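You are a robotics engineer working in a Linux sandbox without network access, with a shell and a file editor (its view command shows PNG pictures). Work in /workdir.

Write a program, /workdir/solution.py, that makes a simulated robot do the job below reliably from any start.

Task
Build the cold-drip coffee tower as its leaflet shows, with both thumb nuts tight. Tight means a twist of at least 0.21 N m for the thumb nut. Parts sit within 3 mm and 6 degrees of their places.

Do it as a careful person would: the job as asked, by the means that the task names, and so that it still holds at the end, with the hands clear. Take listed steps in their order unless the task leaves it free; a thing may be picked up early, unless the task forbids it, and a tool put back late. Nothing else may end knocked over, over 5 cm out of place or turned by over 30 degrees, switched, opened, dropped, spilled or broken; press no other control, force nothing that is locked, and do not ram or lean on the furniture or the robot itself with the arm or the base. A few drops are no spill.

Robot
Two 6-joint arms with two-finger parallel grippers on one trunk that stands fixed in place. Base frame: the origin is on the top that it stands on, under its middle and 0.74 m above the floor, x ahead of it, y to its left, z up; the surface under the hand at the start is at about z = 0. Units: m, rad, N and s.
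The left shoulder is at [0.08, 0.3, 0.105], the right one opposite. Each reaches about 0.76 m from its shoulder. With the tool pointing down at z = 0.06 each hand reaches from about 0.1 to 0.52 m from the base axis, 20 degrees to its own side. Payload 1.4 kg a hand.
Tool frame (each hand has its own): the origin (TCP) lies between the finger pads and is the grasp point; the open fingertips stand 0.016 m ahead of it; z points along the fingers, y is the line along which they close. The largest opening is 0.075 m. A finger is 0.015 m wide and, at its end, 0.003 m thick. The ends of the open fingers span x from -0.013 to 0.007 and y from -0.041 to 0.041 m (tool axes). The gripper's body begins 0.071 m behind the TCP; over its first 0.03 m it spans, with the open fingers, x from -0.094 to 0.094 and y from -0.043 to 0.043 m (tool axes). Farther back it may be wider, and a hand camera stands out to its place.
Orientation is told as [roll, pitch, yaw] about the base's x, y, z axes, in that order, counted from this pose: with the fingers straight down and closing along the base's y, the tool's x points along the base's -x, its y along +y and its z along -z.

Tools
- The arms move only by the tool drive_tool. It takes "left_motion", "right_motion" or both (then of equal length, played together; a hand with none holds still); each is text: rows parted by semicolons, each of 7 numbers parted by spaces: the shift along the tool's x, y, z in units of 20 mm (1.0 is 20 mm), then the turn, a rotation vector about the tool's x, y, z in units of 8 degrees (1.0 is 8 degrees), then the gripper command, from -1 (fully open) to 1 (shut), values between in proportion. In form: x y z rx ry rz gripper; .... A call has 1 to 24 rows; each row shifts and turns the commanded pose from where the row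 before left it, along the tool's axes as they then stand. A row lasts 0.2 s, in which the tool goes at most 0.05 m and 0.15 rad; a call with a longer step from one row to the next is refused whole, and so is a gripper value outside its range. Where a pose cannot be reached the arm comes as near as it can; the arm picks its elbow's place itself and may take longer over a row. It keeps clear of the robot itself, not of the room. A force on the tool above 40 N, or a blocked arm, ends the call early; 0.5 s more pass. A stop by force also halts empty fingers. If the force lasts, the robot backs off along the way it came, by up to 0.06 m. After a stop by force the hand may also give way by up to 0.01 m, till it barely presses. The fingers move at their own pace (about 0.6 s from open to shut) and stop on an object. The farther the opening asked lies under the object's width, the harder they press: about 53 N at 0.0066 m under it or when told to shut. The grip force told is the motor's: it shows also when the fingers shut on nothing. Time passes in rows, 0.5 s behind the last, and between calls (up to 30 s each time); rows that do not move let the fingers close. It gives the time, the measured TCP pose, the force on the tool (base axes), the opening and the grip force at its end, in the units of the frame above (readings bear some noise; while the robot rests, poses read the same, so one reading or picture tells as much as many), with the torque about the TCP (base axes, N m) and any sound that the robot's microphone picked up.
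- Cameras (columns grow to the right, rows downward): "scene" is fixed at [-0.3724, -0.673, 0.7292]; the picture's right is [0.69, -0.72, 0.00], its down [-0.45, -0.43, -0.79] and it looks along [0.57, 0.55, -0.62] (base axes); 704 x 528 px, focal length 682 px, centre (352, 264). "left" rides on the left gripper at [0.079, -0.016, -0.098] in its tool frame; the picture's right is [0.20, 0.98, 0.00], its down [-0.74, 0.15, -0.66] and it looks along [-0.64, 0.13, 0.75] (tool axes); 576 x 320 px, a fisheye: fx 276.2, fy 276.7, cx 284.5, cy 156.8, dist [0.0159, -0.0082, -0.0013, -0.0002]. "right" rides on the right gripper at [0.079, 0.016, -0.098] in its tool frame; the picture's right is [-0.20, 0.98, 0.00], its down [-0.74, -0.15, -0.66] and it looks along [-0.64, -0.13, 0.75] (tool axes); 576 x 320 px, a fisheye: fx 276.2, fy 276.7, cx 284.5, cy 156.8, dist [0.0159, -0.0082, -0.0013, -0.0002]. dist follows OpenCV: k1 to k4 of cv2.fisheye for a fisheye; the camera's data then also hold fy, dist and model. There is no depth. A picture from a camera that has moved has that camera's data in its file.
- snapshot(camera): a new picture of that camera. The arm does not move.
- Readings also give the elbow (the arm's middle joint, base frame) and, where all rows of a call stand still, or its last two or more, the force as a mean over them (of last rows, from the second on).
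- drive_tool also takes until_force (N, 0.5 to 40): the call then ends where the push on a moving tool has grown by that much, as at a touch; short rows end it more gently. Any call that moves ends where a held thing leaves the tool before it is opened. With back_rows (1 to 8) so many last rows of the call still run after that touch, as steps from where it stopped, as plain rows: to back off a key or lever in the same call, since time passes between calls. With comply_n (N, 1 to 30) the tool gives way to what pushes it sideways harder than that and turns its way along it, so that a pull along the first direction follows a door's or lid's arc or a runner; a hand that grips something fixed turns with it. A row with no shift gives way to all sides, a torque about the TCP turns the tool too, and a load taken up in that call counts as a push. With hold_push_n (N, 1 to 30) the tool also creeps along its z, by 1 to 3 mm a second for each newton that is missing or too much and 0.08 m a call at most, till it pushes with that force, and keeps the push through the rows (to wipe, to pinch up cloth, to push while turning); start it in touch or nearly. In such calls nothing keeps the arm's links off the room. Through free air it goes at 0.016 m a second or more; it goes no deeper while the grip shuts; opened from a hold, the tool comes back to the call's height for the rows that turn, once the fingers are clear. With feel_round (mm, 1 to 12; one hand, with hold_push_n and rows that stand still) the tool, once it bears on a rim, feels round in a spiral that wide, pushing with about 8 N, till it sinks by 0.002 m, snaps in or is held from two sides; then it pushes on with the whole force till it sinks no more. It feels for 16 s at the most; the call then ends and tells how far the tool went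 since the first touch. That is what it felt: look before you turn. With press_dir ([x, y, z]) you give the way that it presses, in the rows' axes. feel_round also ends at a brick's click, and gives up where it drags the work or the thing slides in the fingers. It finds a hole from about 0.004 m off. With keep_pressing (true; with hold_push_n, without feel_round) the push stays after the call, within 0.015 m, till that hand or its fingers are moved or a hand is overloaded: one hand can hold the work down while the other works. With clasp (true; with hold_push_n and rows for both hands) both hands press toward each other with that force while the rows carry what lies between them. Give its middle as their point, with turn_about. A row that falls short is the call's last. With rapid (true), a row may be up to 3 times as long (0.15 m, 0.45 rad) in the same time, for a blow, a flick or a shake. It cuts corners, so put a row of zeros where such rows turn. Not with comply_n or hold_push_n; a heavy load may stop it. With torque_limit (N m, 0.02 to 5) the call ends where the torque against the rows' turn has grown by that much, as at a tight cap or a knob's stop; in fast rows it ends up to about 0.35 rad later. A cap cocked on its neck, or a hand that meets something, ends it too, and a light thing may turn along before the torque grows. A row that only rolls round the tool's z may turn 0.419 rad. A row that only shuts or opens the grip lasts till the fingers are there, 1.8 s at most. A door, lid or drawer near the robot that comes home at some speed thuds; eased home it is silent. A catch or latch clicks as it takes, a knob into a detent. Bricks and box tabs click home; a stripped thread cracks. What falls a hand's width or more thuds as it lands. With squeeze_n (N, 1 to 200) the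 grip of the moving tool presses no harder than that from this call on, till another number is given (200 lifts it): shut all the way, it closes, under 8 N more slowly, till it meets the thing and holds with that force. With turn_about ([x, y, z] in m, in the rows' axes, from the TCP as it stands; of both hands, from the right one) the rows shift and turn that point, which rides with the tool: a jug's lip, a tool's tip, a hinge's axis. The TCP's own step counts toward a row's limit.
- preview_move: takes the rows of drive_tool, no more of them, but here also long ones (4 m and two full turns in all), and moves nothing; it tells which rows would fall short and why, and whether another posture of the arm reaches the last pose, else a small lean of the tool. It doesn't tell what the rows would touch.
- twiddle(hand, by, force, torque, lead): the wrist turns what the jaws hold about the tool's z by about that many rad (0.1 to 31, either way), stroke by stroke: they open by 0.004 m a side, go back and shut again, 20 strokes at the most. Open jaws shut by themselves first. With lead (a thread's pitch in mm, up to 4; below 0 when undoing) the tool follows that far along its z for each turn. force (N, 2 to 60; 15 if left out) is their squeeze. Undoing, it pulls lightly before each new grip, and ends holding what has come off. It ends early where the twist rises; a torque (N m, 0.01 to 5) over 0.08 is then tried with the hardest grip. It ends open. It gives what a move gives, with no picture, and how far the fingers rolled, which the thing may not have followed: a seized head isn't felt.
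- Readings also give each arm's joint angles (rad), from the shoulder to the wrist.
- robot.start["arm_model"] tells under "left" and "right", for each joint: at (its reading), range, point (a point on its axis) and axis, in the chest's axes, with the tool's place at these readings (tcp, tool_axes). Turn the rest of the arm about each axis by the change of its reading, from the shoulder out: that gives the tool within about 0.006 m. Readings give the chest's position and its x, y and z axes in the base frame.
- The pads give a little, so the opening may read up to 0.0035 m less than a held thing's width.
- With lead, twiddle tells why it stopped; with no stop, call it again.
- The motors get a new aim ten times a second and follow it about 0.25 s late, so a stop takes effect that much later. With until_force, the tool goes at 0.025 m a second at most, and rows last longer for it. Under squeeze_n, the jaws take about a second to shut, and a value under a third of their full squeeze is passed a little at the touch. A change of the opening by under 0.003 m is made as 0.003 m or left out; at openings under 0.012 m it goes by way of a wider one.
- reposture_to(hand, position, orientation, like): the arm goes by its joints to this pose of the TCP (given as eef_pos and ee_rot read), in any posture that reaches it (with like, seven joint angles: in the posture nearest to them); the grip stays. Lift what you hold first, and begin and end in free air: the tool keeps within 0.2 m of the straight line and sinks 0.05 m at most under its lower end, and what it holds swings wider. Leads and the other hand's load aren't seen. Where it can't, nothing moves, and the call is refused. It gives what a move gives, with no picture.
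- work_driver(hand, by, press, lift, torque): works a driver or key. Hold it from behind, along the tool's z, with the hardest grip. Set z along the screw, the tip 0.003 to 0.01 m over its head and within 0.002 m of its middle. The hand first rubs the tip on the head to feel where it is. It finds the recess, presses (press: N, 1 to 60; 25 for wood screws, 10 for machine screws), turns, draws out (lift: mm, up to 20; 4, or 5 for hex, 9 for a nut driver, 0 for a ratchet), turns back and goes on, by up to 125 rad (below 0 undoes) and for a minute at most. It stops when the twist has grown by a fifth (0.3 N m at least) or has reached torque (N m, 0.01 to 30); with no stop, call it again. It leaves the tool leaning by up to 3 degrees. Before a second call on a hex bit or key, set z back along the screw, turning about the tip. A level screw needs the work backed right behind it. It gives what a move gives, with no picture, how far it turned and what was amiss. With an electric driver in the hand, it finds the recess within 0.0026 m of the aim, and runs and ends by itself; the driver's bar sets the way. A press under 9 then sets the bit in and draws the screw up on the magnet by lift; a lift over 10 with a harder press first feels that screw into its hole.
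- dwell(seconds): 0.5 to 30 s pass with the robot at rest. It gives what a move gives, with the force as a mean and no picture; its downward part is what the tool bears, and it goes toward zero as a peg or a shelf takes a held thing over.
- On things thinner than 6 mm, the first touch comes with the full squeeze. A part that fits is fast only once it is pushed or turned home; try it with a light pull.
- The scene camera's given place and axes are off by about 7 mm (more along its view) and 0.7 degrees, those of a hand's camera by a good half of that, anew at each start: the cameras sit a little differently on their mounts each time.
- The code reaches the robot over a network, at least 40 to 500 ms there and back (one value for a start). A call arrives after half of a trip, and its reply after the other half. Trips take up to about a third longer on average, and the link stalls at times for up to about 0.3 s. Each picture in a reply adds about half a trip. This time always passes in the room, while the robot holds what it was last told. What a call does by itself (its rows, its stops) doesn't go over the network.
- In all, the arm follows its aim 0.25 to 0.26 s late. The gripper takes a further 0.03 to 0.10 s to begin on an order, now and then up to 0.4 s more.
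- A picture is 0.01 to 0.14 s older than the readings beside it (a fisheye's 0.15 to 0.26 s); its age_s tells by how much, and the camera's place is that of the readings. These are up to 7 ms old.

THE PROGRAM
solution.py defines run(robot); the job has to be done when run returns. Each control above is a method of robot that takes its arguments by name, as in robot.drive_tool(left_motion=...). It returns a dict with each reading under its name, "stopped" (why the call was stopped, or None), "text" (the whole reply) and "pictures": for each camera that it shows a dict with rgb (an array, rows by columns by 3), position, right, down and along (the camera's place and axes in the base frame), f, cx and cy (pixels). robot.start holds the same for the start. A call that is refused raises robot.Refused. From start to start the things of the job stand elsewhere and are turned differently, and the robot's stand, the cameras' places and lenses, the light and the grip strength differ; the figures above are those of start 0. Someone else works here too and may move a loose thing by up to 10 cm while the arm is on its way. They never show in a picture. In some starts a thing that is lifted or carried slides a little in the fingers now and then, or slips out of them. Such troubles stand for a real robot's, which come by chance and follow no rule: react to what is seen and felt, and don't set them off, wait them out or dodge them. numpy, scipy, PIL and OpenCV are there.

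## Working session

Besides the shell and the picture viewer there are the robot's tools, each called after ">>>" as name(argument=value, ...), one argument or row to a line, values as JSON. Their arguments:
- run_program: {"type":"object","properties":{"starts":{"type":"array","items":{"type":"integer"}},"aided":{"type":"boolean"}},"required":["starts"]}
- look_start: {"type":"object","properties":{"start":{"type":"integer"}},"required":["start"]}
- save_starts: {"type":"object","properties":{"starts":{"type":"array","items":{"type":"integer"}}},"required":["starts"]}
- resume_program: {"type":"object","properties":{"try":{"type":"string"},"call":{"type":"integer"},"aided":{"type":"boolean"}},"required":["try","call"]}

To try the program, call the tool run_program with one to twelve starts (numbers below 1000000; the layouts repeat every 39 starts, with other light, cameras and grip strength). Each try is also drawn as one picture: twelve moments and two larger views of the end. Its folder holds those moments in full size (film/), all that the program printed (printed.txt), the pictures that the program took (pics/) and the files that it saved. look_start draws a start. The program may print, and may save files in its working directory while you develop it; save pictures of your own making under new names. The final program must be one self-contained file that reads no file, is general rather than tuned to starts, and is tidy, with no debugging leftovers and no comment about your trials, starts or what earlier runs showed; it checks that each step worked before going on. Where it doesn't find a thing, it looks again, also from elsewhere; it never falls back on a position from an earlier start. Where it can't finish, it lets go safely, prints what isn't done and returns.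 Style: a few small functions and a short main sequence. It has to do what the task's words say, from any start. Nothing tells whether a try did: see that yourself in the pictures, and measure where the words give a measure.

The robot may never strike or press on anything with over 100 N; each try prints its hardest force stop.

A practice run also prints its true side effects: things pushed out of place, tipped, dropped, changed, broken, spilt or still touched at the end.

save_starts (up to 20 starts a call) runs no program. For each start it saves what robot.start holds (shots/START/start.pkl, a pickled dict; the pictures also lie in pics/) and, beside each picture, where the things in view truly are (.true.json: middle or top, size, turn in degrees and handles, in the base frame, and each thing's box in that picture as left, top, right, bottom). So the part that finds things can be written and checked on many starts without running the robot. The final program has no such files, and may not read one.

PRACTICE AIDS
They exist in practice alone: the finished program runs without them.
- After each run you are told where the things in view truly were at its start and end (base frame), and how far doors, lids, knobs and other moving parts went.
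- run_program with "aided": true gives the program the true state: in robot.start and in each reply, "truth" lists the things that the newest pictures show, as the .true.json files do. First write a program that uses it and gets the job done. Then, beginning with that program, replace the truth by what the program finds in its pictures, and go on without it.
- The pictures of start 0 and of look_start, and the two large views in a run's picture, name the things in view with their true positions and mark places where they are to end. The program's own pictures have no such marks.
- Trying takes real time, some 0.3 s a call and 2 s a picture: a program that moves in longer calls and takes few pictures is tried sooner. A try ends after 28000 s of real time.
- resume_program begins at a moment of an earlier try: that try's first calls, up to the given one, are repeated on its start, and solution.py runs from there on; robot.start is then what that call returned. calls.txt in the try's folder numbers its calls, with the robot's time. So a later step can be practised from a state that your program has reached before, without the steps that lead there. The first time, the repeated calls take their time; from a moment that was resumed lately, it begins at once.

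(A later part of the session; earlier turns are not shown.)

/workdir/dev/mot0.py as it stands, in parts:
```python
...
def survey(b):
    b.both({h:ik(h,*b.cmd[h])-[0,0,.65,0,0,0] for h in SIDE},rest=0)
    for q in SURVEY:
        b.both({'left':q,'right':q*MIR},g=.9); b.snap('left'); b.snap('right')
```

View /tmp/m.png

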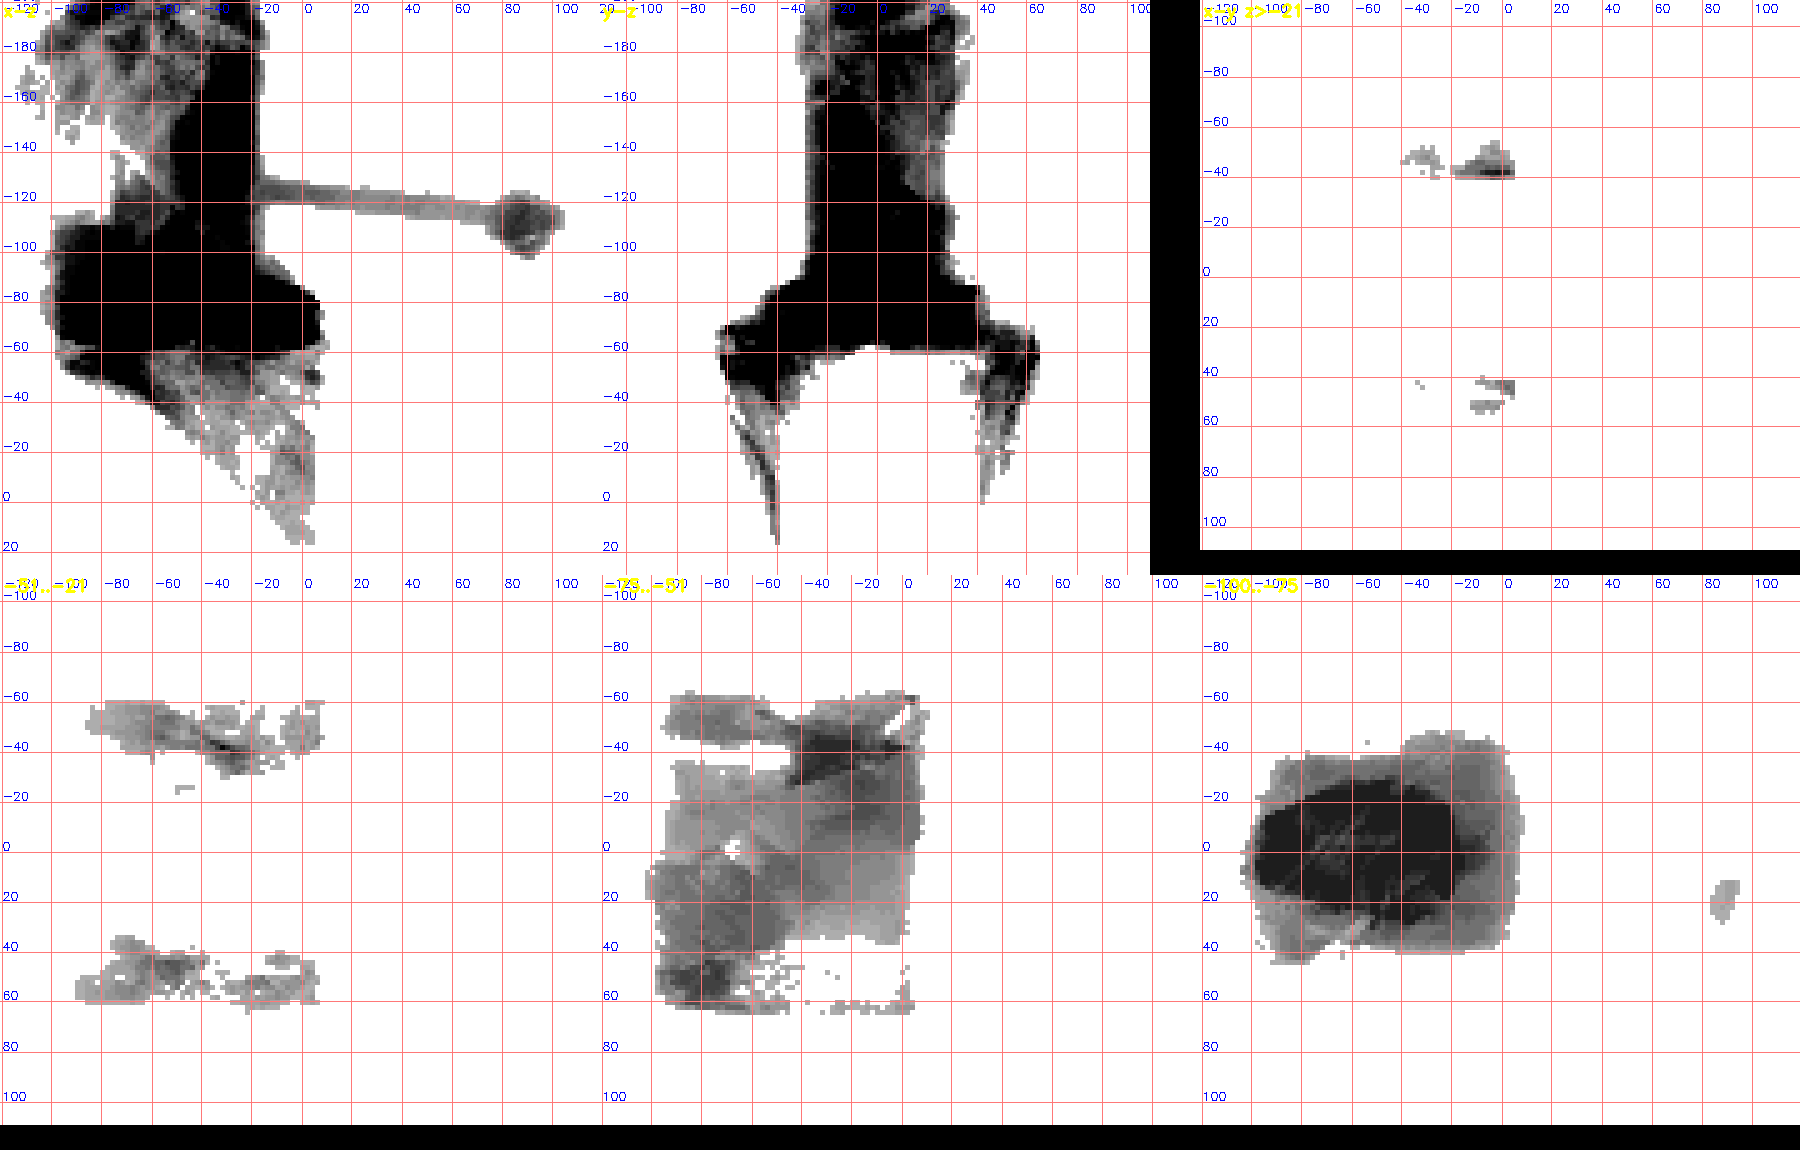

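```bash
cd /workdir
cat > dev/e4.py <<'E'
def main(b):
    survey(b)
E
cat dev/kin.py dev/mot0.py dev/e4.py > solution.py
```

```text
(no output)
```

>>> run_program(
  starts=[2,9,17,22],
  aided=true,
)

```text
start 2: the program ran to its end; ended at 40 s after 43 calls; force stops 0; side effects: none; picture: runs/008_start2/film.png
truly, at the start (base frame, m): tower base middle [0.258, -0.079, 0.12], turned 57.0 degrees; coffee carafe middle [0.454, -0.044, 0.043], turned -154.0 degrees; spacer tube middle [0.235, -0.28, 0.05], turned -90.0 degrees; spacer tube middle [0.3, -0.28, 0.05], turned -90.0 degrees; spacer tube middle [0.235, -0.34, 0.05], turned -90.0 degrees; spacer tube middle [0.3, -0.34, 0.05], turned -90.0 degrees; tower shelf middle [0.175, 0.185, 0.015], turned 96.0 degrees; tower shelf middle [0.32, 0.15, 0.015], turned -90.0 degrees; grounds cylinder middle [0.437, 0.091, 0.037], turned -176.0 degrees; coffee strainer middle [0.41, 0.308, 0.033], turned 46.0 degrees; water flask middle [0.307, -0.227, 0.039], turned -112.0 degrees; flask lid middle [0.248, -0.479, 0.025], turned 84.0 degrees; thumb nut middle [0.437, -0.13, 0.017], turned 27.0 degrees; thumb nut middle [0.426, -0.487, 0.017], turned 6.0 degrees; blue work board middle [0.335, -0.11, 0.016], turned -90.0 degrees; coffee tower leaflet middle [0.603, 0.17, 0.133], turned -90.0 degrees
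truly, at the end (base frame, m): tower base middle [0.258, -0.079, 0.12], turned 57.0 degrees; coffee carafe middle [0.454, -0.044, 0.043], turned -154.0 degrees; spacer tube middle [0.235, -0.28, 0.05], turned -90.0 degrees; spacer tube middle [0.3, -0.28, 0.05], turned -90.0 degrees; spacer tube middle [0.235, -0.34, 0.05], turned -90.0 degrees; spacer tube middle [0.3, -0.34, 0.05], turned -90.0 degrees; tower shelf middle [0.175, 0.185, 0.015], turned 96.0 degrees; tower shelf middle [0.32, 0.15, 0.015], turned -90.0 degrees; grounds cylinder middle [0.437, 0.091, 0.037], turned -176.0 degrees; coffee strainer middle [0.41, 0.308, 0.033], turned 46.0 degrees; water flask middle [0.307, -0.227, 0.039], turned -112.0 degrees; flask lid middle [0.248, -0.479, 0.025], turned 84.0 degrees; thumb nut middle [0.437, -0.13, 0.017], turned 27.0 degrees; thumb nut middle [0.426, -0.487, 0.017], turned 6.0 degrees; blue work board middle [0.335, -0.11, 0.016], turned -90.0 degrees; coffee tower leaflet middle [0.603, 0.17, 0.133], turned -90.0 degrees

start 9: the program ran to its end; ended at 44 s after 43 calls; force stops 0; side effects: none; picture: runs/008_start9/film.png
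truly, at the start (base frame, m): tower base middle [0.3, 0.19, 0.12], turned -90.0 degrees; coffee carafe middle [0.444, 0.551, 0.043], turned -61.0 degrees; spacer tube middle [0.235, 0.02, 0.05], turned -90.0 degrees; spacer tube middle [0.3, 0.02, 0.05], turned -90.0 degrees; spacer tube middle [0.235, -0.04, 0.05], turned -90.0 degrees; spacer tube middle [0.3, -0.04, 0.05], turned -90.0 degrees; tower shelf middle [0.162, 0.479, 0.014], turned -138.0 degrees; tower shelf middle [0.32, 0.45, 0.015], turned -90.0 degrees; grounds cylinder middle [0.413, 0.408, 0.037], turned -96.0 degrees; coffee strainer middle [0.434, 0.3, 0.033], turned 17.0 degrees; water flask middle [0.173, 0.22, 0.05], turned -89.0 degrees; flask lid middle [0.421, 0.123, 0.025], turned 59.0 degrees; thumb nut middle [0.187, 0.086, 0.017], turned -66.0 degrees; thumb nut middle [0.507, -0.146, 0.012], turned 39.0 degrees; blue work board middle [0.335, 0.19, 0.016], turned -90.0 degrees; coffee tower leaflet middle [0.603, 0.47, 0.133], turned -90.0 degrees
truly, at the end (base frame, m): tower base middle [0.3, 0.19, 0.12], turned -90.0 degrees; coffee carafe middle [0.444, 0.551, 0.043], turned -61.0 degrees; spacer tube middle [0.235, 0.02, 0.05], turned -90.0 degrees; spacer tube middle [0.3, 0.02, 0.05], turned -90.0 degrees; spacer tube middle [0.235, -0.04, 0.05], turned -90.0 degrees; spacer tube middle [0.3, -0.04, 0.05], turned -90.0 degrees; tower shelf middle [0.162, 0.479, 0.014], turned -138.0 degrees; tower shelf middle [0.32, 0.45, 0.015], turned -90.0 degrees; grounds cylinder middle [0.413, 0.408, 0.037], turned -96.0 degrees; coffee strainer middle [0.434, 0.3, 0.033], turned 17.0 degrees; water flask middle [0.173, 0.22, 0.05], turned -89.0 degrees; flask lid middle [0.421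, 0.123, 0.025], turned 59.0 degrees; thumb nut middle [0.187, 0.086, 0.017], turned -66.0 degrees; thumb nut middle [0.507, -0.146, 0.012], turned 39.0 degrees; blue work board middle [0.335, 0.19, 0.016], turned -90.0 degrees; coffee tower leaflet middle [0.603, 0.47, 0.133], turned -90.0 degrees

start 17: the program ran to its end; ended at 53 s after 43 calls; force stops 0; side effects: none; picture: runs/008_start17/film.png
truly, at the start (base frame, m): tower base middle [0.207, -0.05, 0.12], turned 35.0 degrees; coffee carafe middle [0.418, 0.176, 0.043], turned -173.0 degrees; spacer tube middle [0.235, -0.18, 0.05], turned -90.0 degrees; spacer tube middle [0.3, -0.18, 0.05], turned -90.0 degrees; spacer tube middle [0.235, -0.24, 0.05], turned -90.0 degrees; spacer tube middle [0.3, -0.24, 0.05], turned -90.0 degrees; tower shelf middle [0.28, 0.395, 0.015], turned 1.0 degrees; tower shelf middle [0.276, 0.196, 0.015], turned -83.0 degrees; grounds cylinder middle [0.113, 0.105, 0.025], turned -91.0 degrees; coffee strainer middle [0.402, 0.291, 0.033], turned 26.0 degrees; water flask middle [0.441, -0.036, 0.05], turned 156.0 degrees; flask lid middle [0.491, -0.146, 0.025], turned -17.0 degrees; thumb nut middle [0.184, -0.221, 0.017], turned 2.0 degrees; thumb nut middle [0.446, -0.323, 0.017], turned 9.0 degrees; coffee tower leaflet middle [0.603, 0.27, 0.133], turned -90.0 degrees; blue work board middle [0.335, -0.01, 0.016], turned -90.0 degrees
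truly, at the end (base frame, m): tower base middle [0.207, -0.05, 0.12], turned 35.0 degrees; coffee carafe middle [0.418, 0.176, 0.043], turned -173.0 degrees; spacer tube middle [0.235, -0.18, 0.05], turned -90.0 degrees; spacer tube middle [0.3, -0.18, 0.05], turned -90.0 degrees; spacer tube middle [0.235, -0.24, 0.05], turned -90.0 degrees; spacer tube middle [0.3, -0.24, 0.05], turned -90.0 degrees; tower shelf middle [0.28, 0.395, 0.015], turned 1.0 degrees; tower shelf middle [0.276, 0.196, 0.015], turned -83.0 degrees; grounds cylinder middle [0.113, 0.105, 0.025], turned -91.0 degrees; coffee strainer middle [0.402, 0.291, 0.033], turned 26.0 degrees; water flask middle [0.441, -0.036, 0.05], turned 156.0 degrees; flask lid middle [0.491, -0.146, 0.025], turned -17.0 degrees; thumb nut middle [0.184, -0.221, 0.017], turned 2.0 degrees; thumb nut middle [0.446, -0.323, 0.017], turned 9.0 degrees; coffee tower leaflet middle [0.603, 0.27, 0.133], turned -90.0 degrees; blue work board middle [0.335, -0.01, 0.016], turned -90.0 degrees

start 22: the program ran to its end; ended at 57 s after 43 calls; force stops 0; side effects: none; picture: runs/008_start22/film.png
truly, at the start (base frame, m): tower base middle [0.153, 0.072, 0.116], turned 76.0 degrees; coffee carafe middle [0.38, 0.534, 0.04], turned 104.0 degrees; spacer tube middle [0.235, -0.08, 0.05], turned -90.0 degrees; spacer tube middle [0.3, -0.08, 0.05], turned -90.0 degrees; spacer tube middle [0.235, -0.14, 0.05], turned -90.0 degrees; spacer tube middle [0.3, -0.14, 0.05], turned -90.0 degrees; tower shelf middle [0.162, 0.431, 0.014], turned 154.0 degrees; tower shelf middle [0.32, 0.35, 0.015], turned -90.0 degrees; grounds cylinder middle [0.336, 0.189, 0.037], turned -22.0 degrees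; coffee strainer middle [0.442, 0.184, 0.033], turned -119.0 degrees; water flask middle [0.488, 0.09, 0.05], turned 164.0 degrees; flask lid middle [0.407, -0.177, 0.025], turned 11.0 degrees; thumb nut middle [0.417, -0.255, 0.017], turned 172.0 degrees; thumb nut middle [0.249, -0.208, 0.017], turned -5.0 degrees; coffee tower leaflet middle [0.603, 0.37, 0.133], turned -90.0 degrees; blue work board middle [0.335, 0.09, 0.016], turned -90.0 degrees
truly, at the end (base frame, m): tower base middle [0.153, 0.072, 0.116], turned 76.0 degrees; coffee carafe middle [0.38, 0.534, 0.04], turned 104.0 degrees; spacer tube middle [0.235, -0.08, 0.05], turned -90.0 degrees; spacer tube middle [0.3, -0.08, 0.05], turned -90.0 degrees; spacer tube middle [0.235, -0.14, 0.05], turned -90.0 degrees; spacer tube middle [0.3, -0.14, 0.05], turned -90.0 degrees; tower shelf middle [0.162, 0.431, 0.014], turned 154.0 degrees; tower shelf middle [0.32, 0.35, 0.015], turned -90.0 degrees; grounds cylinder middle [0.336, 0.189, 0.037], turned -22.0 degrees; coffee strainer middle [0.442, 0.184, 0.033], turned -119.0 degrees; water flask middle [0.488, 0.09, 0.05], turned 164.0 degrees; flask lid middle [0.407, -0.177, 0.025], turned 11.0 degrees; thumb nut middle [0.417, -0.255, 0.017], turned 172.0 degrees; thumb nut middle [0.249, -0.208, 0.017], turned -5.0 degrees; blue work board middle [0.335, 0.09, 0.016], turned -90.0 degrees; coffee tower leaflet middle [0.603, 0.37, 0.133], turned -90.0 degrees
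```

```bash
cd /workdir; ls -ld --time-style=full-iso runs/*; cat runs/0{08,09,10,11}*/out.txt
```

```text
drwxr-xr-x 2 agent agent 4096 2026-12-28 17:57:31.678068250 +0000 runs/003_start0
drwxr-xr-x 2 agent agent 4096 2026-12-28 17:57:31.686068250 +0000 runs/004_start0
drwxr-xr-x 2 agent agent 4096 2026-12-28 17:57:32.546068211 +0000 runs/005_start0
drwxr-xr-x 2 agent agent 4096 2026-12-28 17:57:34.678068115 +0000 runs/006_start0
drwxr-xr-x 4 agent agent 4096 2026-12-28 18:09:07.426037005 +0000 runs/007_start35
drwxr-xr-x 4 agent agent 4096 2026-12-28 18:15:59.762018487 +0000 runs/008_start17
drwxr-xr-x 4 agent agent 4096 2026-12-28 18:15:39.586019393 +0000 runs/008_start2
drwxr-xr-x 4 agent agent 4096 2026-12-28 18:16:10.746017994 +0000 runs/008_start22
drwxr-xr-x 4 agent agent 4096 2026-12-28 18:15:46.754019071 +0000 runs/008_start9
   # 1 drive_tool ['head pan, tilt: [0.187, 1.031]']
   # 2 drive_tool ['head pan, tilt: [0.187, 1.031]']
   # 5 drive_tool ['head pan, tilt: [0.187, 1.031]']
   # 8 drive_tool ['head pan, tilt: [0.187, 1.031]']
   # 11 drive_tool ['head pan, tilt: [0.187, 1.031]']
   # 14 drive_tool ['head pan, tilt: [0.187, 1.031]']
   # 17 drive_tool ['head pan, tilt: [0.187, 1.031]']
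   # 20 drive_tool ['head pan, tilt: [0.187, 1.031]']
   # 23 drive_tool ['head pan, tilt: [0.187, 1.031]']
   # 26 drive_tool ['head pan, tilt: [0.187, 1.031]']
   # 29 drive_tool ['head pan, tilt: [0.187, 1.031]']
   # 32 drive_tool ['head pan, tilt: [0.187, 1.031]']
   # 35 drive_tool ['head pan, tilt: [0.187, 1.031]']
   # 38 drive_tool ['head pan, tilt: [0.187, 1.031]']
   # 41 drive_tool ['head pan, tilt: [0.187, 1.031]']cat: 'runs/009*/out.txt': No such file or directory
cat: 'runs/010*/out.txt': No such file or directory
cat: 'runs/011*/out.txt': No such file or directory
```

```bash
cd /workdir; ls; ls dev runs; wc -l dev/*.py; nproc; free -g
```

```text
dev
pics
runs
shots
solution.py
start0
dev:
ba.py
cal0.py
carve.py
e1.py
e2.py
e3.py
e4.py
kin.py
mot0.py
survey_opt.py
view.py

runs:
003_start0
004_start0
005_start0
006_start0
007_start35
008_start17
008_start2
008_start22
008_start9
   67 dev/ba.py
   57 dev/cal0.py
   30 dev/carve.py
   16 dev/e1.py
   23 dev/e2.py
   20 dev/e3.py
    2 dev/e4.py
   31 dev/kin.py
   60 dev/mot0.py
   47 dev/survey_opt.py
   21 dev/view.py
  374 total
2
               total        used        free      shared  buff/cache   available
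Mem:               3           0           3           0           0           3
Swap:              0           0           0
```

```bash
cd /workdir; cat dev/kin.py dev/mot0.py dev/e4.py dev/view.py
```

```text
import numpy as np, time, pickle, cv2
from scipy.spatial.transform import Rotation as Rot
SIDE={'left':1,'right':-1}
DOWN=np.diag([-1.,1,-1])
LO=np.array([-2.5,-1.536,0.035,-1.536,-1.536,-2.059]); HI=np.array([2.5,2.059,3.054,1.536,1.536,2.059])
def rx(a): c,s=np.cos(a),np.sin(a); return np.array([[1,0,0],[0,c,-s],[0,s,c]])
def ry(a): c,s=np.cos(a),np.sin(a); return np.array([[c,0,s],[0,1,0],[-s,0,c]])
def rz(a): c,s=np.cos(a),np.sin(a); return np.array([[c,-s,0],[s,c,0],[0,0,1]])
def rot(rpy): return Rot.from_euler('xyz',rpy).as_matrix()@DOWN
def tool(head,tilt): return rz(head)@ry(-tilt)@DOWN
def joints(r,h):
    a=r[h+'_joint angles']; s=-SIDE[h]
    return np.array([s*a[0],a[1],a[3],a[4],s*(a[5]-np.pi/2),s*a[6]])
def fk(h,q):
    R=rz(q[0]); p=np.array([.06,.3*SIDE[h],.105])+R@[.02,0,0]
    R=R@ry(q[1]); p=p+R@[0,0,.264]
    R=R@ry(q[2]); p=p+R@[-.06,0,.245]
    R=R@ry(q[3]); p=p+R@[0,0,.074]
    R=R@rx(q[4])@rz(q[5]); return p+R@[.044,0,.1663],R
def ik(h,p,R):
    w=p-R@[.044,0,.1663]-[.06,.3*SIDE[h],.105]
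    q1=np.arctan2(w[1],w[0]); M=rz(-q1)@R
    q5=-np.arcsin(np.clip(M[1,2],-1,1)); P=np.arctan2(M[0,2],M[2,2])%(2*np.pi); q6=np.arctan2(M[1,0],M[1,1])
    x=np.hypot(w[0],w[1])-.02-.074*np.sin(P); z=w[2]-.074*np.cos(P)
    a,b=.264,np.hypot(.06,.245); c=(x*x+z*z-a*a-b*b)/(2*a*b)
    if abs(c)>1: return None
    e=np.arccos(c); q2=np.arctan2(x,z)-np.arctan2(b*np.sin(e),a+b*c); q3=e+np.arctan2(.06,.245)
    return np.array([q1,q2,q3,P-q2-q3,q5,q6])
def margin(h,p,R):
    q=ik(h,np.array(p),R)
    return -1 if q is None else min((q-LO).min(),(HI-q).min())
class Bot:
    def __init__(s,robot):
        s.robot=robot; s.r=robot.start; s.log=[('start',{},dict(robot.start,pictures={}),None)]; s.truth=robot.start.get('truth')
        s.cmd={h:s.pose(h) for h in SIDE}; s.g={h:-1 for h in SIDE}; s.out=open('out.txt','w')
    def say(s,*a): print(*a,file=s.out,flush=True)
    def pose(s,h): return np.array(s.r[h+'_eef_pos']),rot(s.r[h+'_ee_rot'])
    def call(s,name,**k):
        r=getattr(s.robot,name)(**k)
        if 'left_eef_pos' in r: s.r=r
        s.truth=r.get('truth',s.truth)
        for c,p in r.get('pictures',{}).items(): cv2.imwrite('v%04d.png'%len(s.log),p['rgb'][...,::-1])
        s.log.append((name,k,dict(r,pictures={c:dict(p,rgb=None) for c,p in r.get('pictures',{}).items()}),dict(s.cmd)))
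        ex=[l for l in r['text'].split('\n') if not l.startswith(('left_','right_','chest','clock','taken','left joints allow','right joints allow'))]
        if ex: s.say('   #',len(s.log)-1,name,ex)
        return r
    def rows(s,h,poses,g=None):
        if g is not None: s.g[h]=g
        out=[]
        for p,R in poses:
            p0,Ra=s.cmd[h]
            out.append(' '.join('%.5f'%v for v in [*(Ra.T@(p-p0)/.02),*(np.degrees(Rot.from_matrix(Ra.T@R).as_rotvec())/8),s.g[h]])); s.cmd[h]=(np.array(p),R)
        return out
    def play(s,h,poses,g=None,**k):
        for i in range(0,len(poses),24):
            r=s.call('drive_tool',**{h+'_motion':'; '.join(s.rows(h,poses[i:i+24],g))},**k)
            if r['stopped']: break
        return r
    def line(s,h,p,R=None,step=.02,rest=2,g=None,**k):
        p0,Ra=s.cmd[h]; R=Ra if R is None else R; p=np.array(p); rv=Rot.from_matrix(Ra.T@R).as_rotvec()
        n=int(max(1,np.ceil(np.linalg.norm(p-p0)/step),np.ceil(np.linalg.norm(rv)/.12)))
        return s.play(h,[(p0+(p-p0)*t,Ra@Rot.from_rotvec(rv*t).as_matrix()) for t in np.arange(1,n+1)/n]+[(p,R)]*rest,g,**k)
    def joint(s,h,p,R,rest=3):
        q0=ik(h,*s.cmd[h]); q1=ik(h,np.array(p),R)
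        for n in range(1,100):
            P=[fk(h,q0+(q1-q0)*(1-np.cos(np.pi*t))/2) for t in np.arange(n+1)/n]
            if all(np.linalg.norm(a[0]-b[0])<.048 and Rot.from_matrix(a[1].T@b[1]).magnitude()<.145 for a,b in zip(P,P[1:])): break
        return s.play(h,P[1:]+[P[-1]]*rest)
    def both(s,Q,rest=3,g=None):
        q0={h:ik(h,*s.cmd[h]) for h in Q}
        for n in range(1,100):
            P={h:[fk(h,q0[h]+(Q[h]-q0[h])*t) for t in np.arange(n+1)/n] for h in Q}
            if all(np.linalg.norm(a[0]-b[0])<.048 and Rot.from_matrix(a[1].T@b[1]).magnitude()<.145 for h in Q for a,b in zip(P[h],P[h][1:])): break
        for i in range(0,n+rest,24): s.call('drive_tool',**{h+'_motion':'; '.join(s.rows(h,(P[h][1:]+[P[h][-1]]*rest)[i:i+24],g)) for h in Q})
    def grip(s,h,w,**k): return s.play(h,[s.cmd[h]],1-2*w/.075,**k)
    def snap(s,c): return s.call('snapshot',camera=c)['pictures'][c]
    def save(s): pickle.dump(s.log,open('log.pkl','wb'))
def run(robot):
    np.set_printoptions(precision=4,suppress=True,linewidth=200)
    b=Bot(robot)
    try: main(b)
    except Exception:
        import traceback; b.say(traceback.format_exc())
    b.save()

SURVEY=np.array([[0,-.09,1.25,1.36,0,0],[-.6,-.3,1.45,1.35,-.1,-.8],[-0.73,-0.66,1.79,1.21,-0.36,-1.61],[-0.09,-0.31,1.66,1.24,0.46,-1.9],[0.55,-0.85,1.98,1.3,0.57,-1.9],[1.18,-0.52,1.82,1.4,0.63,-1.9],[0.7,-0.23,1.48,1.47,0.83,-1.9],[.7,-.45,1.5,1.4,.35,.1],[1.03,-0.25,1.47,1.21,0.2,1.9],[0.15,0.11,1.41,1.47,-0.77,1.78],[-0.06,-0.61,1.83,1.27,-0.7,1.86],[-0.89,-0.71,1.95,1.43,-0.69,1.9],[-0.99,-0.33,1.66,1.47,-0.61,1.9],[-0.47,-0.27,1.45,1.35,-0.07,0.97]])
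MIR=np.array([-1,1,1,1,-1,-1])
def survey(b):
    b.both({h:ik(h,*b.cmd[h])-[0,0,.65,0,0,0] for h in SIDE},rest=0)
    for q in SURVEY:
        b.both({'left':q,'right':q*MIR},g=.9); b.snap('left'); b.snap('right')
def main(b):
    survey(b)
import pickle,sys,glob,numpy as np,cv2
def load(n):
    d=sorted(glob.glob('/workdir/runs/%03d_*'%n))[0]; log=pickle.load(open(d+'/log.pkl','rb'))
    for i,e in enumerate(log):
        for p in e[2].get('pictures',{}).values(): p['rgb']=cv2.imread(glob.glob(d+'/**/v%04d.png'%i,recursive=True)[0])[...,::-1].copy()
    return log
def shots(log):
    out=[];r=log[0][2]
    for i,e in enumerate(log):
        if 'left_eef_pos' in e[2]: r=e[2]
        if e[0]=='snapshot': c=e[1]['camera']; out.append(dict(i=i,cam=c,pic=e[2]['pictures'][c],r=r,truth=e[2].get('truth'),cmd=e[3]))
    return out
def sheet(ims,cols,scale=1,path='/tmp/m.png',labels=None):
    ims=[cv2.resize(np.ascontiguousarray(m),None,fx=scale,fy=scale,interpolation=cv2.INTER_CUBIC if scale>1 else cv2.INTER_AREA) for m in ims]
    H=max(m.shape[0] for m in ims);W=max(m.shape[1] for m in ims)
    S=np.zeros((H*(-(-len(ims)//cols)),W*cols,3),np.uint8)
    for i,m in enumerate(ims):
        if m.ndim==2: m=np.dstack([m]*3)
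        if labels is not None: cv2.putText(m,str(labels[i]),(3,16),0,.55,(255,255,0),2)
        S[i//cols*H:i//cols*H+m.shape[0],i%cols*W:i%cols*W+m.shape[1]]=m
    cv2.imwrite(path,S[...,::-1])
```

```bash
cd /workdir; cat dev/cal0.py; ls runs/008_start2 runs/007_start35 | head -100; cat /tmp/dump.py
```

```text
def rays(pic,uv):
    x=(uv[:,0]-pic['cx'])/pic['f']; y=(uv[:,1]-pic['cy'])/pic['fy']
    rd=np.hypot(x,y)+1e-12; k=pic['dist']; t=rd.copy()
    for _ in range(8): t=rd/(1+k[0]*t**2+k[1]*t**4+k[2]*t**6+k[3]*t**8)
    return np.c_[x/rd*np.sin(t),y/rd*np.sin(t),np.cos(t)]
def proj(pic,X):
    r=np.hypot(X[:,0],X[:,1])+1e-12; t=np.arctan2(r,X[:,2]); k=pic['dist']; d=t*(1+k[0]*t**2+k[1]*t**4+k[2]*t**6+k[3]*t**8)/r
    return np.c_[X[:,0]*d*pic['f']+pic['cx'],X[:,1]*d*pic['fy']+pic['cy']]
def grav(h,q):
    def z(q): p,T=fk(h,q); return (p+T@[-.04,0,-.1])[2]
    z0=z(q); return np.array([-(z(q+np.eye(6)[k]*1e-4)-z0)/1e-4 for k in range(6)])
def view_of(h,pic,r,cmd):
    q=joints(r,h); p,R=np.array(r[h+'_eef_pos']),rot(r[h+'_ee_rot'])
    return dict(h=h,pic=pic,q=q,lag=np.tanh((q-ik(h,*cmd))/.004),g=grav(h,q),mp=R.T@(pic['position']-p),mR=R.T@np.c_[pic['right'],pic['down'],pic['along']])
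SIG=np.r_[.02,.02,.03,.04,.04,.04, [.003]*6, 1e-5,.03,.03,.06,.1,.3, [.003]*3,[.005]*3]
def true_q(x,v): return v['q']+x[:6]+x[6:12]*v['lag']+x[12:18]*v['g']
def cam_of(x,v,M,n=0):
    p,R=fk(v['h'],true_q(x,v)+n); return p+R@(M[0]+x[18:21]),R@M[1]@Rot.from_rotvec(x[21:24]).as_matrix()
def matches(V):
    sift=cv2.SIFT_create(1200,contrastThreshold=.012,enable_precise_upscale=True); F=[]
    for v in V:
        m=np.full((320,576),255,np.uint8); poly=np.array([[150,320],[150,275],[195,262],[285,105],[300,105],[380,262],[420,275],[420,320]])
        if v['h']=='right': poly[:,0]=570-poly[:,0]
        cv2.fillPoly(m,[poly],0); m=cv2.erode(m,np.ones((15,15))); m[:,:30]=0; m[:,-35:]=0
        k,d=sift.detectAndCompute(cv2.cvtColor(v['pic']['rgb'],cv2.COLOR_RGB2GRAY),m)
        F.append((rays(v['pic'],np.array([q.pt for q in k])),np.sqrt(d/d.sum(1)[:,None])))
    out=[]
    for i in range(len(V)):
        for j in range(i):
            D=2-2*F[i][1]@F[j][1].T; b=D.argmin(1); two=np.partition(D,1,axis=1)[:,:2]
            a=np.where((two[:,0]<.55*two[:,1])&(D.argmin(0)[b]==np.arange(len(b))))[0]
            if len(a)>=8: out.append(np.c_[np.full(len(a),i),np.full(len(a),j),F[i][0][a],F[j][0][b[a]]])
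    return np.vstack(out)
def calibrate(V,m=None,SIG=SIG,noise=.001):
    import scipy.sparse as sp
    if m is None: m=matches(V)
    I,J=m[:,0].astype(int),m[:,1].astype(int); N=len(V); K=len(SIG)
    M={h:(np.mean([v['mp'] for v in V if v['h']==h],0),Rot.from_matrix([v['mR'] for v in V if v['h']==h]).mean().as_matrix()) for h in SIDE}
    sig=np.r_[SIG,SIG,np.full(6*N,noise)]; x=np.zeros(len(sig))
    idx=[np.r_[np.arange(K)+K*(v['h']=='right'),2*K+6*i+np.arange(6)] for i,v in enumerate(V)]
    def cam(i,y): return cam_of(y[:K],V[i],M[V[i]['h']],y[K:])
    for it in range(22):
        P=[cam(i,x[idx[i]]) for i in range(N)]; C=np.array([p[0] for p in P]); R=np.array([p[1] for p in P])
        if it%7==0:
            G=np.zeros((N,6,len(x)))
            for i in range(N):
                for n,k in enumerate(idx[i]):
                    y=x[idx[i]].copy(); y[n]+=1e-5; c,T=cam(i,y); S=T@R[i].T; G[i,:,k]=np.r_[c-C[i],S[2,1],S[0,2],S[1,0]]/1e-5
            G=G.reshape(6*N,-1)
        a=np.einsum('nij,nj->ni',R[I],m[:,2:5]); b=np.einsum('nij,nj->ni',R[J],m[:,5:]); t=C[J]-C[I]
        n=np.cross(a,b); ta,tb=np.cross(t,a),np.cross(b,t); s=np.sqrt((ta**2).sum(1)+(tb**2).sum(1)); e=(t*n).sum(1)/s
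        dt=n-(e/s)[:,None]*(np.cross(a,ta)+np.cross(tb,b))
        Jc=np.c_[-dt,np.cross(a,tb),dt,np.cross(b,ta)]/s[:,None]
        sc=max(.0015,.05*.75**it); w=1/(1+(e/sc)**2)/sc
        A=sp.csr_matrix(((Jc*w[:,None]).ravel(),np.c_[I[:,None]*6+np.arange(6),J[:,None]*6+np.arange(6)].ravel(),np.arange(len(e)+1)*12),shape=(len(e),6*N))
        H=G.T@(A.T@A).toarray()@G+np.diag(sig**-2); x-=np.linalg.solve(H,G.T@(A.T@(e*w))+x/sig**2)
    return dict(left=x[:K],right=x[K:2*K],M=M,noise=x[2*K:].reshape(-1,6),inl=(np.abs(e)<.003).sum(),n=len(e),sd=np.sqrt(np.diag(np.linalg.inv(H))),med=np.median(np.abs(e)))
runs/007_start35:
calls.txt
film
film.png
log.pkl
out.txt
pics
printed.txt
solution.py
v0003.png
v0004.png
v0006.png
v0007.png
v0009.png
v0010.png
v0012.png
v0013.png
v0015.png
v0016.png
v0018.png
v0019.png
v0021.png
v0022.png
v0024.png
v0025.png
v0027.png
v0028.png
v0030.png
v0031.png
v0033.png
v0034.png
v0036.png
v0037.png
v0039.png
v0040.png
v0042.png
v0043.png
v0045.png
v0048.png
v0050.png
v0052.png
v0054.png
v0056.png
v0058.png
v0060.png
v0062.png
v0064.png
v0066.png
v0068.png
v0070.png
v0072.png
v0074.png
v0076.png
v0078.png
v0080.png
v0082.png
v0084.png
v0086.png
v0088.png
v0090.png
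v0092.png

runs/008_start2:
calls.txt
film
film.png
log.pkl
out.txt
pics
printed.txt
solution.py
v0003.png
v0004.png
v0006.png
v0007.png
v0009.png
v0010.png
v0012.png
v0013.png
v0015.png
v0016.png
v0018.png
v0019.png
v0021.png
v0022.png
v0024.png
v0025.png
v0027.png
v0028.png
v0030.png
v0031.png
v0033.png
v0034.png
v0036.png
v0037.png
v0039.png
v0040.png
v0042.png
v0043.png
import json,glob,os,collections
import numpy as np
D=collections.defaultdict(list)
for s in range(39):
    if not os.path.exists(f'shots/{s}'): continue
    seen={}
    for c in ['scene','left','right']:
        try: T=json.load(open(f'shots/{s}/pics/000_{c}.true.json'))['things']
        except Exception as e: continue
        for t in T: seen[(t['name'],tuple(t.get('centre',[])))]=t
    for (n,_),t in seen.items(): D[n].append((s,t))
for n,L in D.items():
    print('==',n,len(L))
    if n in('spacer tube',):
        for s in range(39):
            q=[t for ss,t in L if ss==s]
            print(s,[(t['centre'],t['tilt']) for t in q])
        continue
    for s,t in L: print(s,t['centre'],t['size'] if t['size']!=L[0][1]['size'] else '',t['yaw'],t['tilt'] or '',{k:v for k,v in t.items() if k not in('name','centre','size','yaw','tilt','foot_top_z','box')} or '',end=' | ')
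    print()
```

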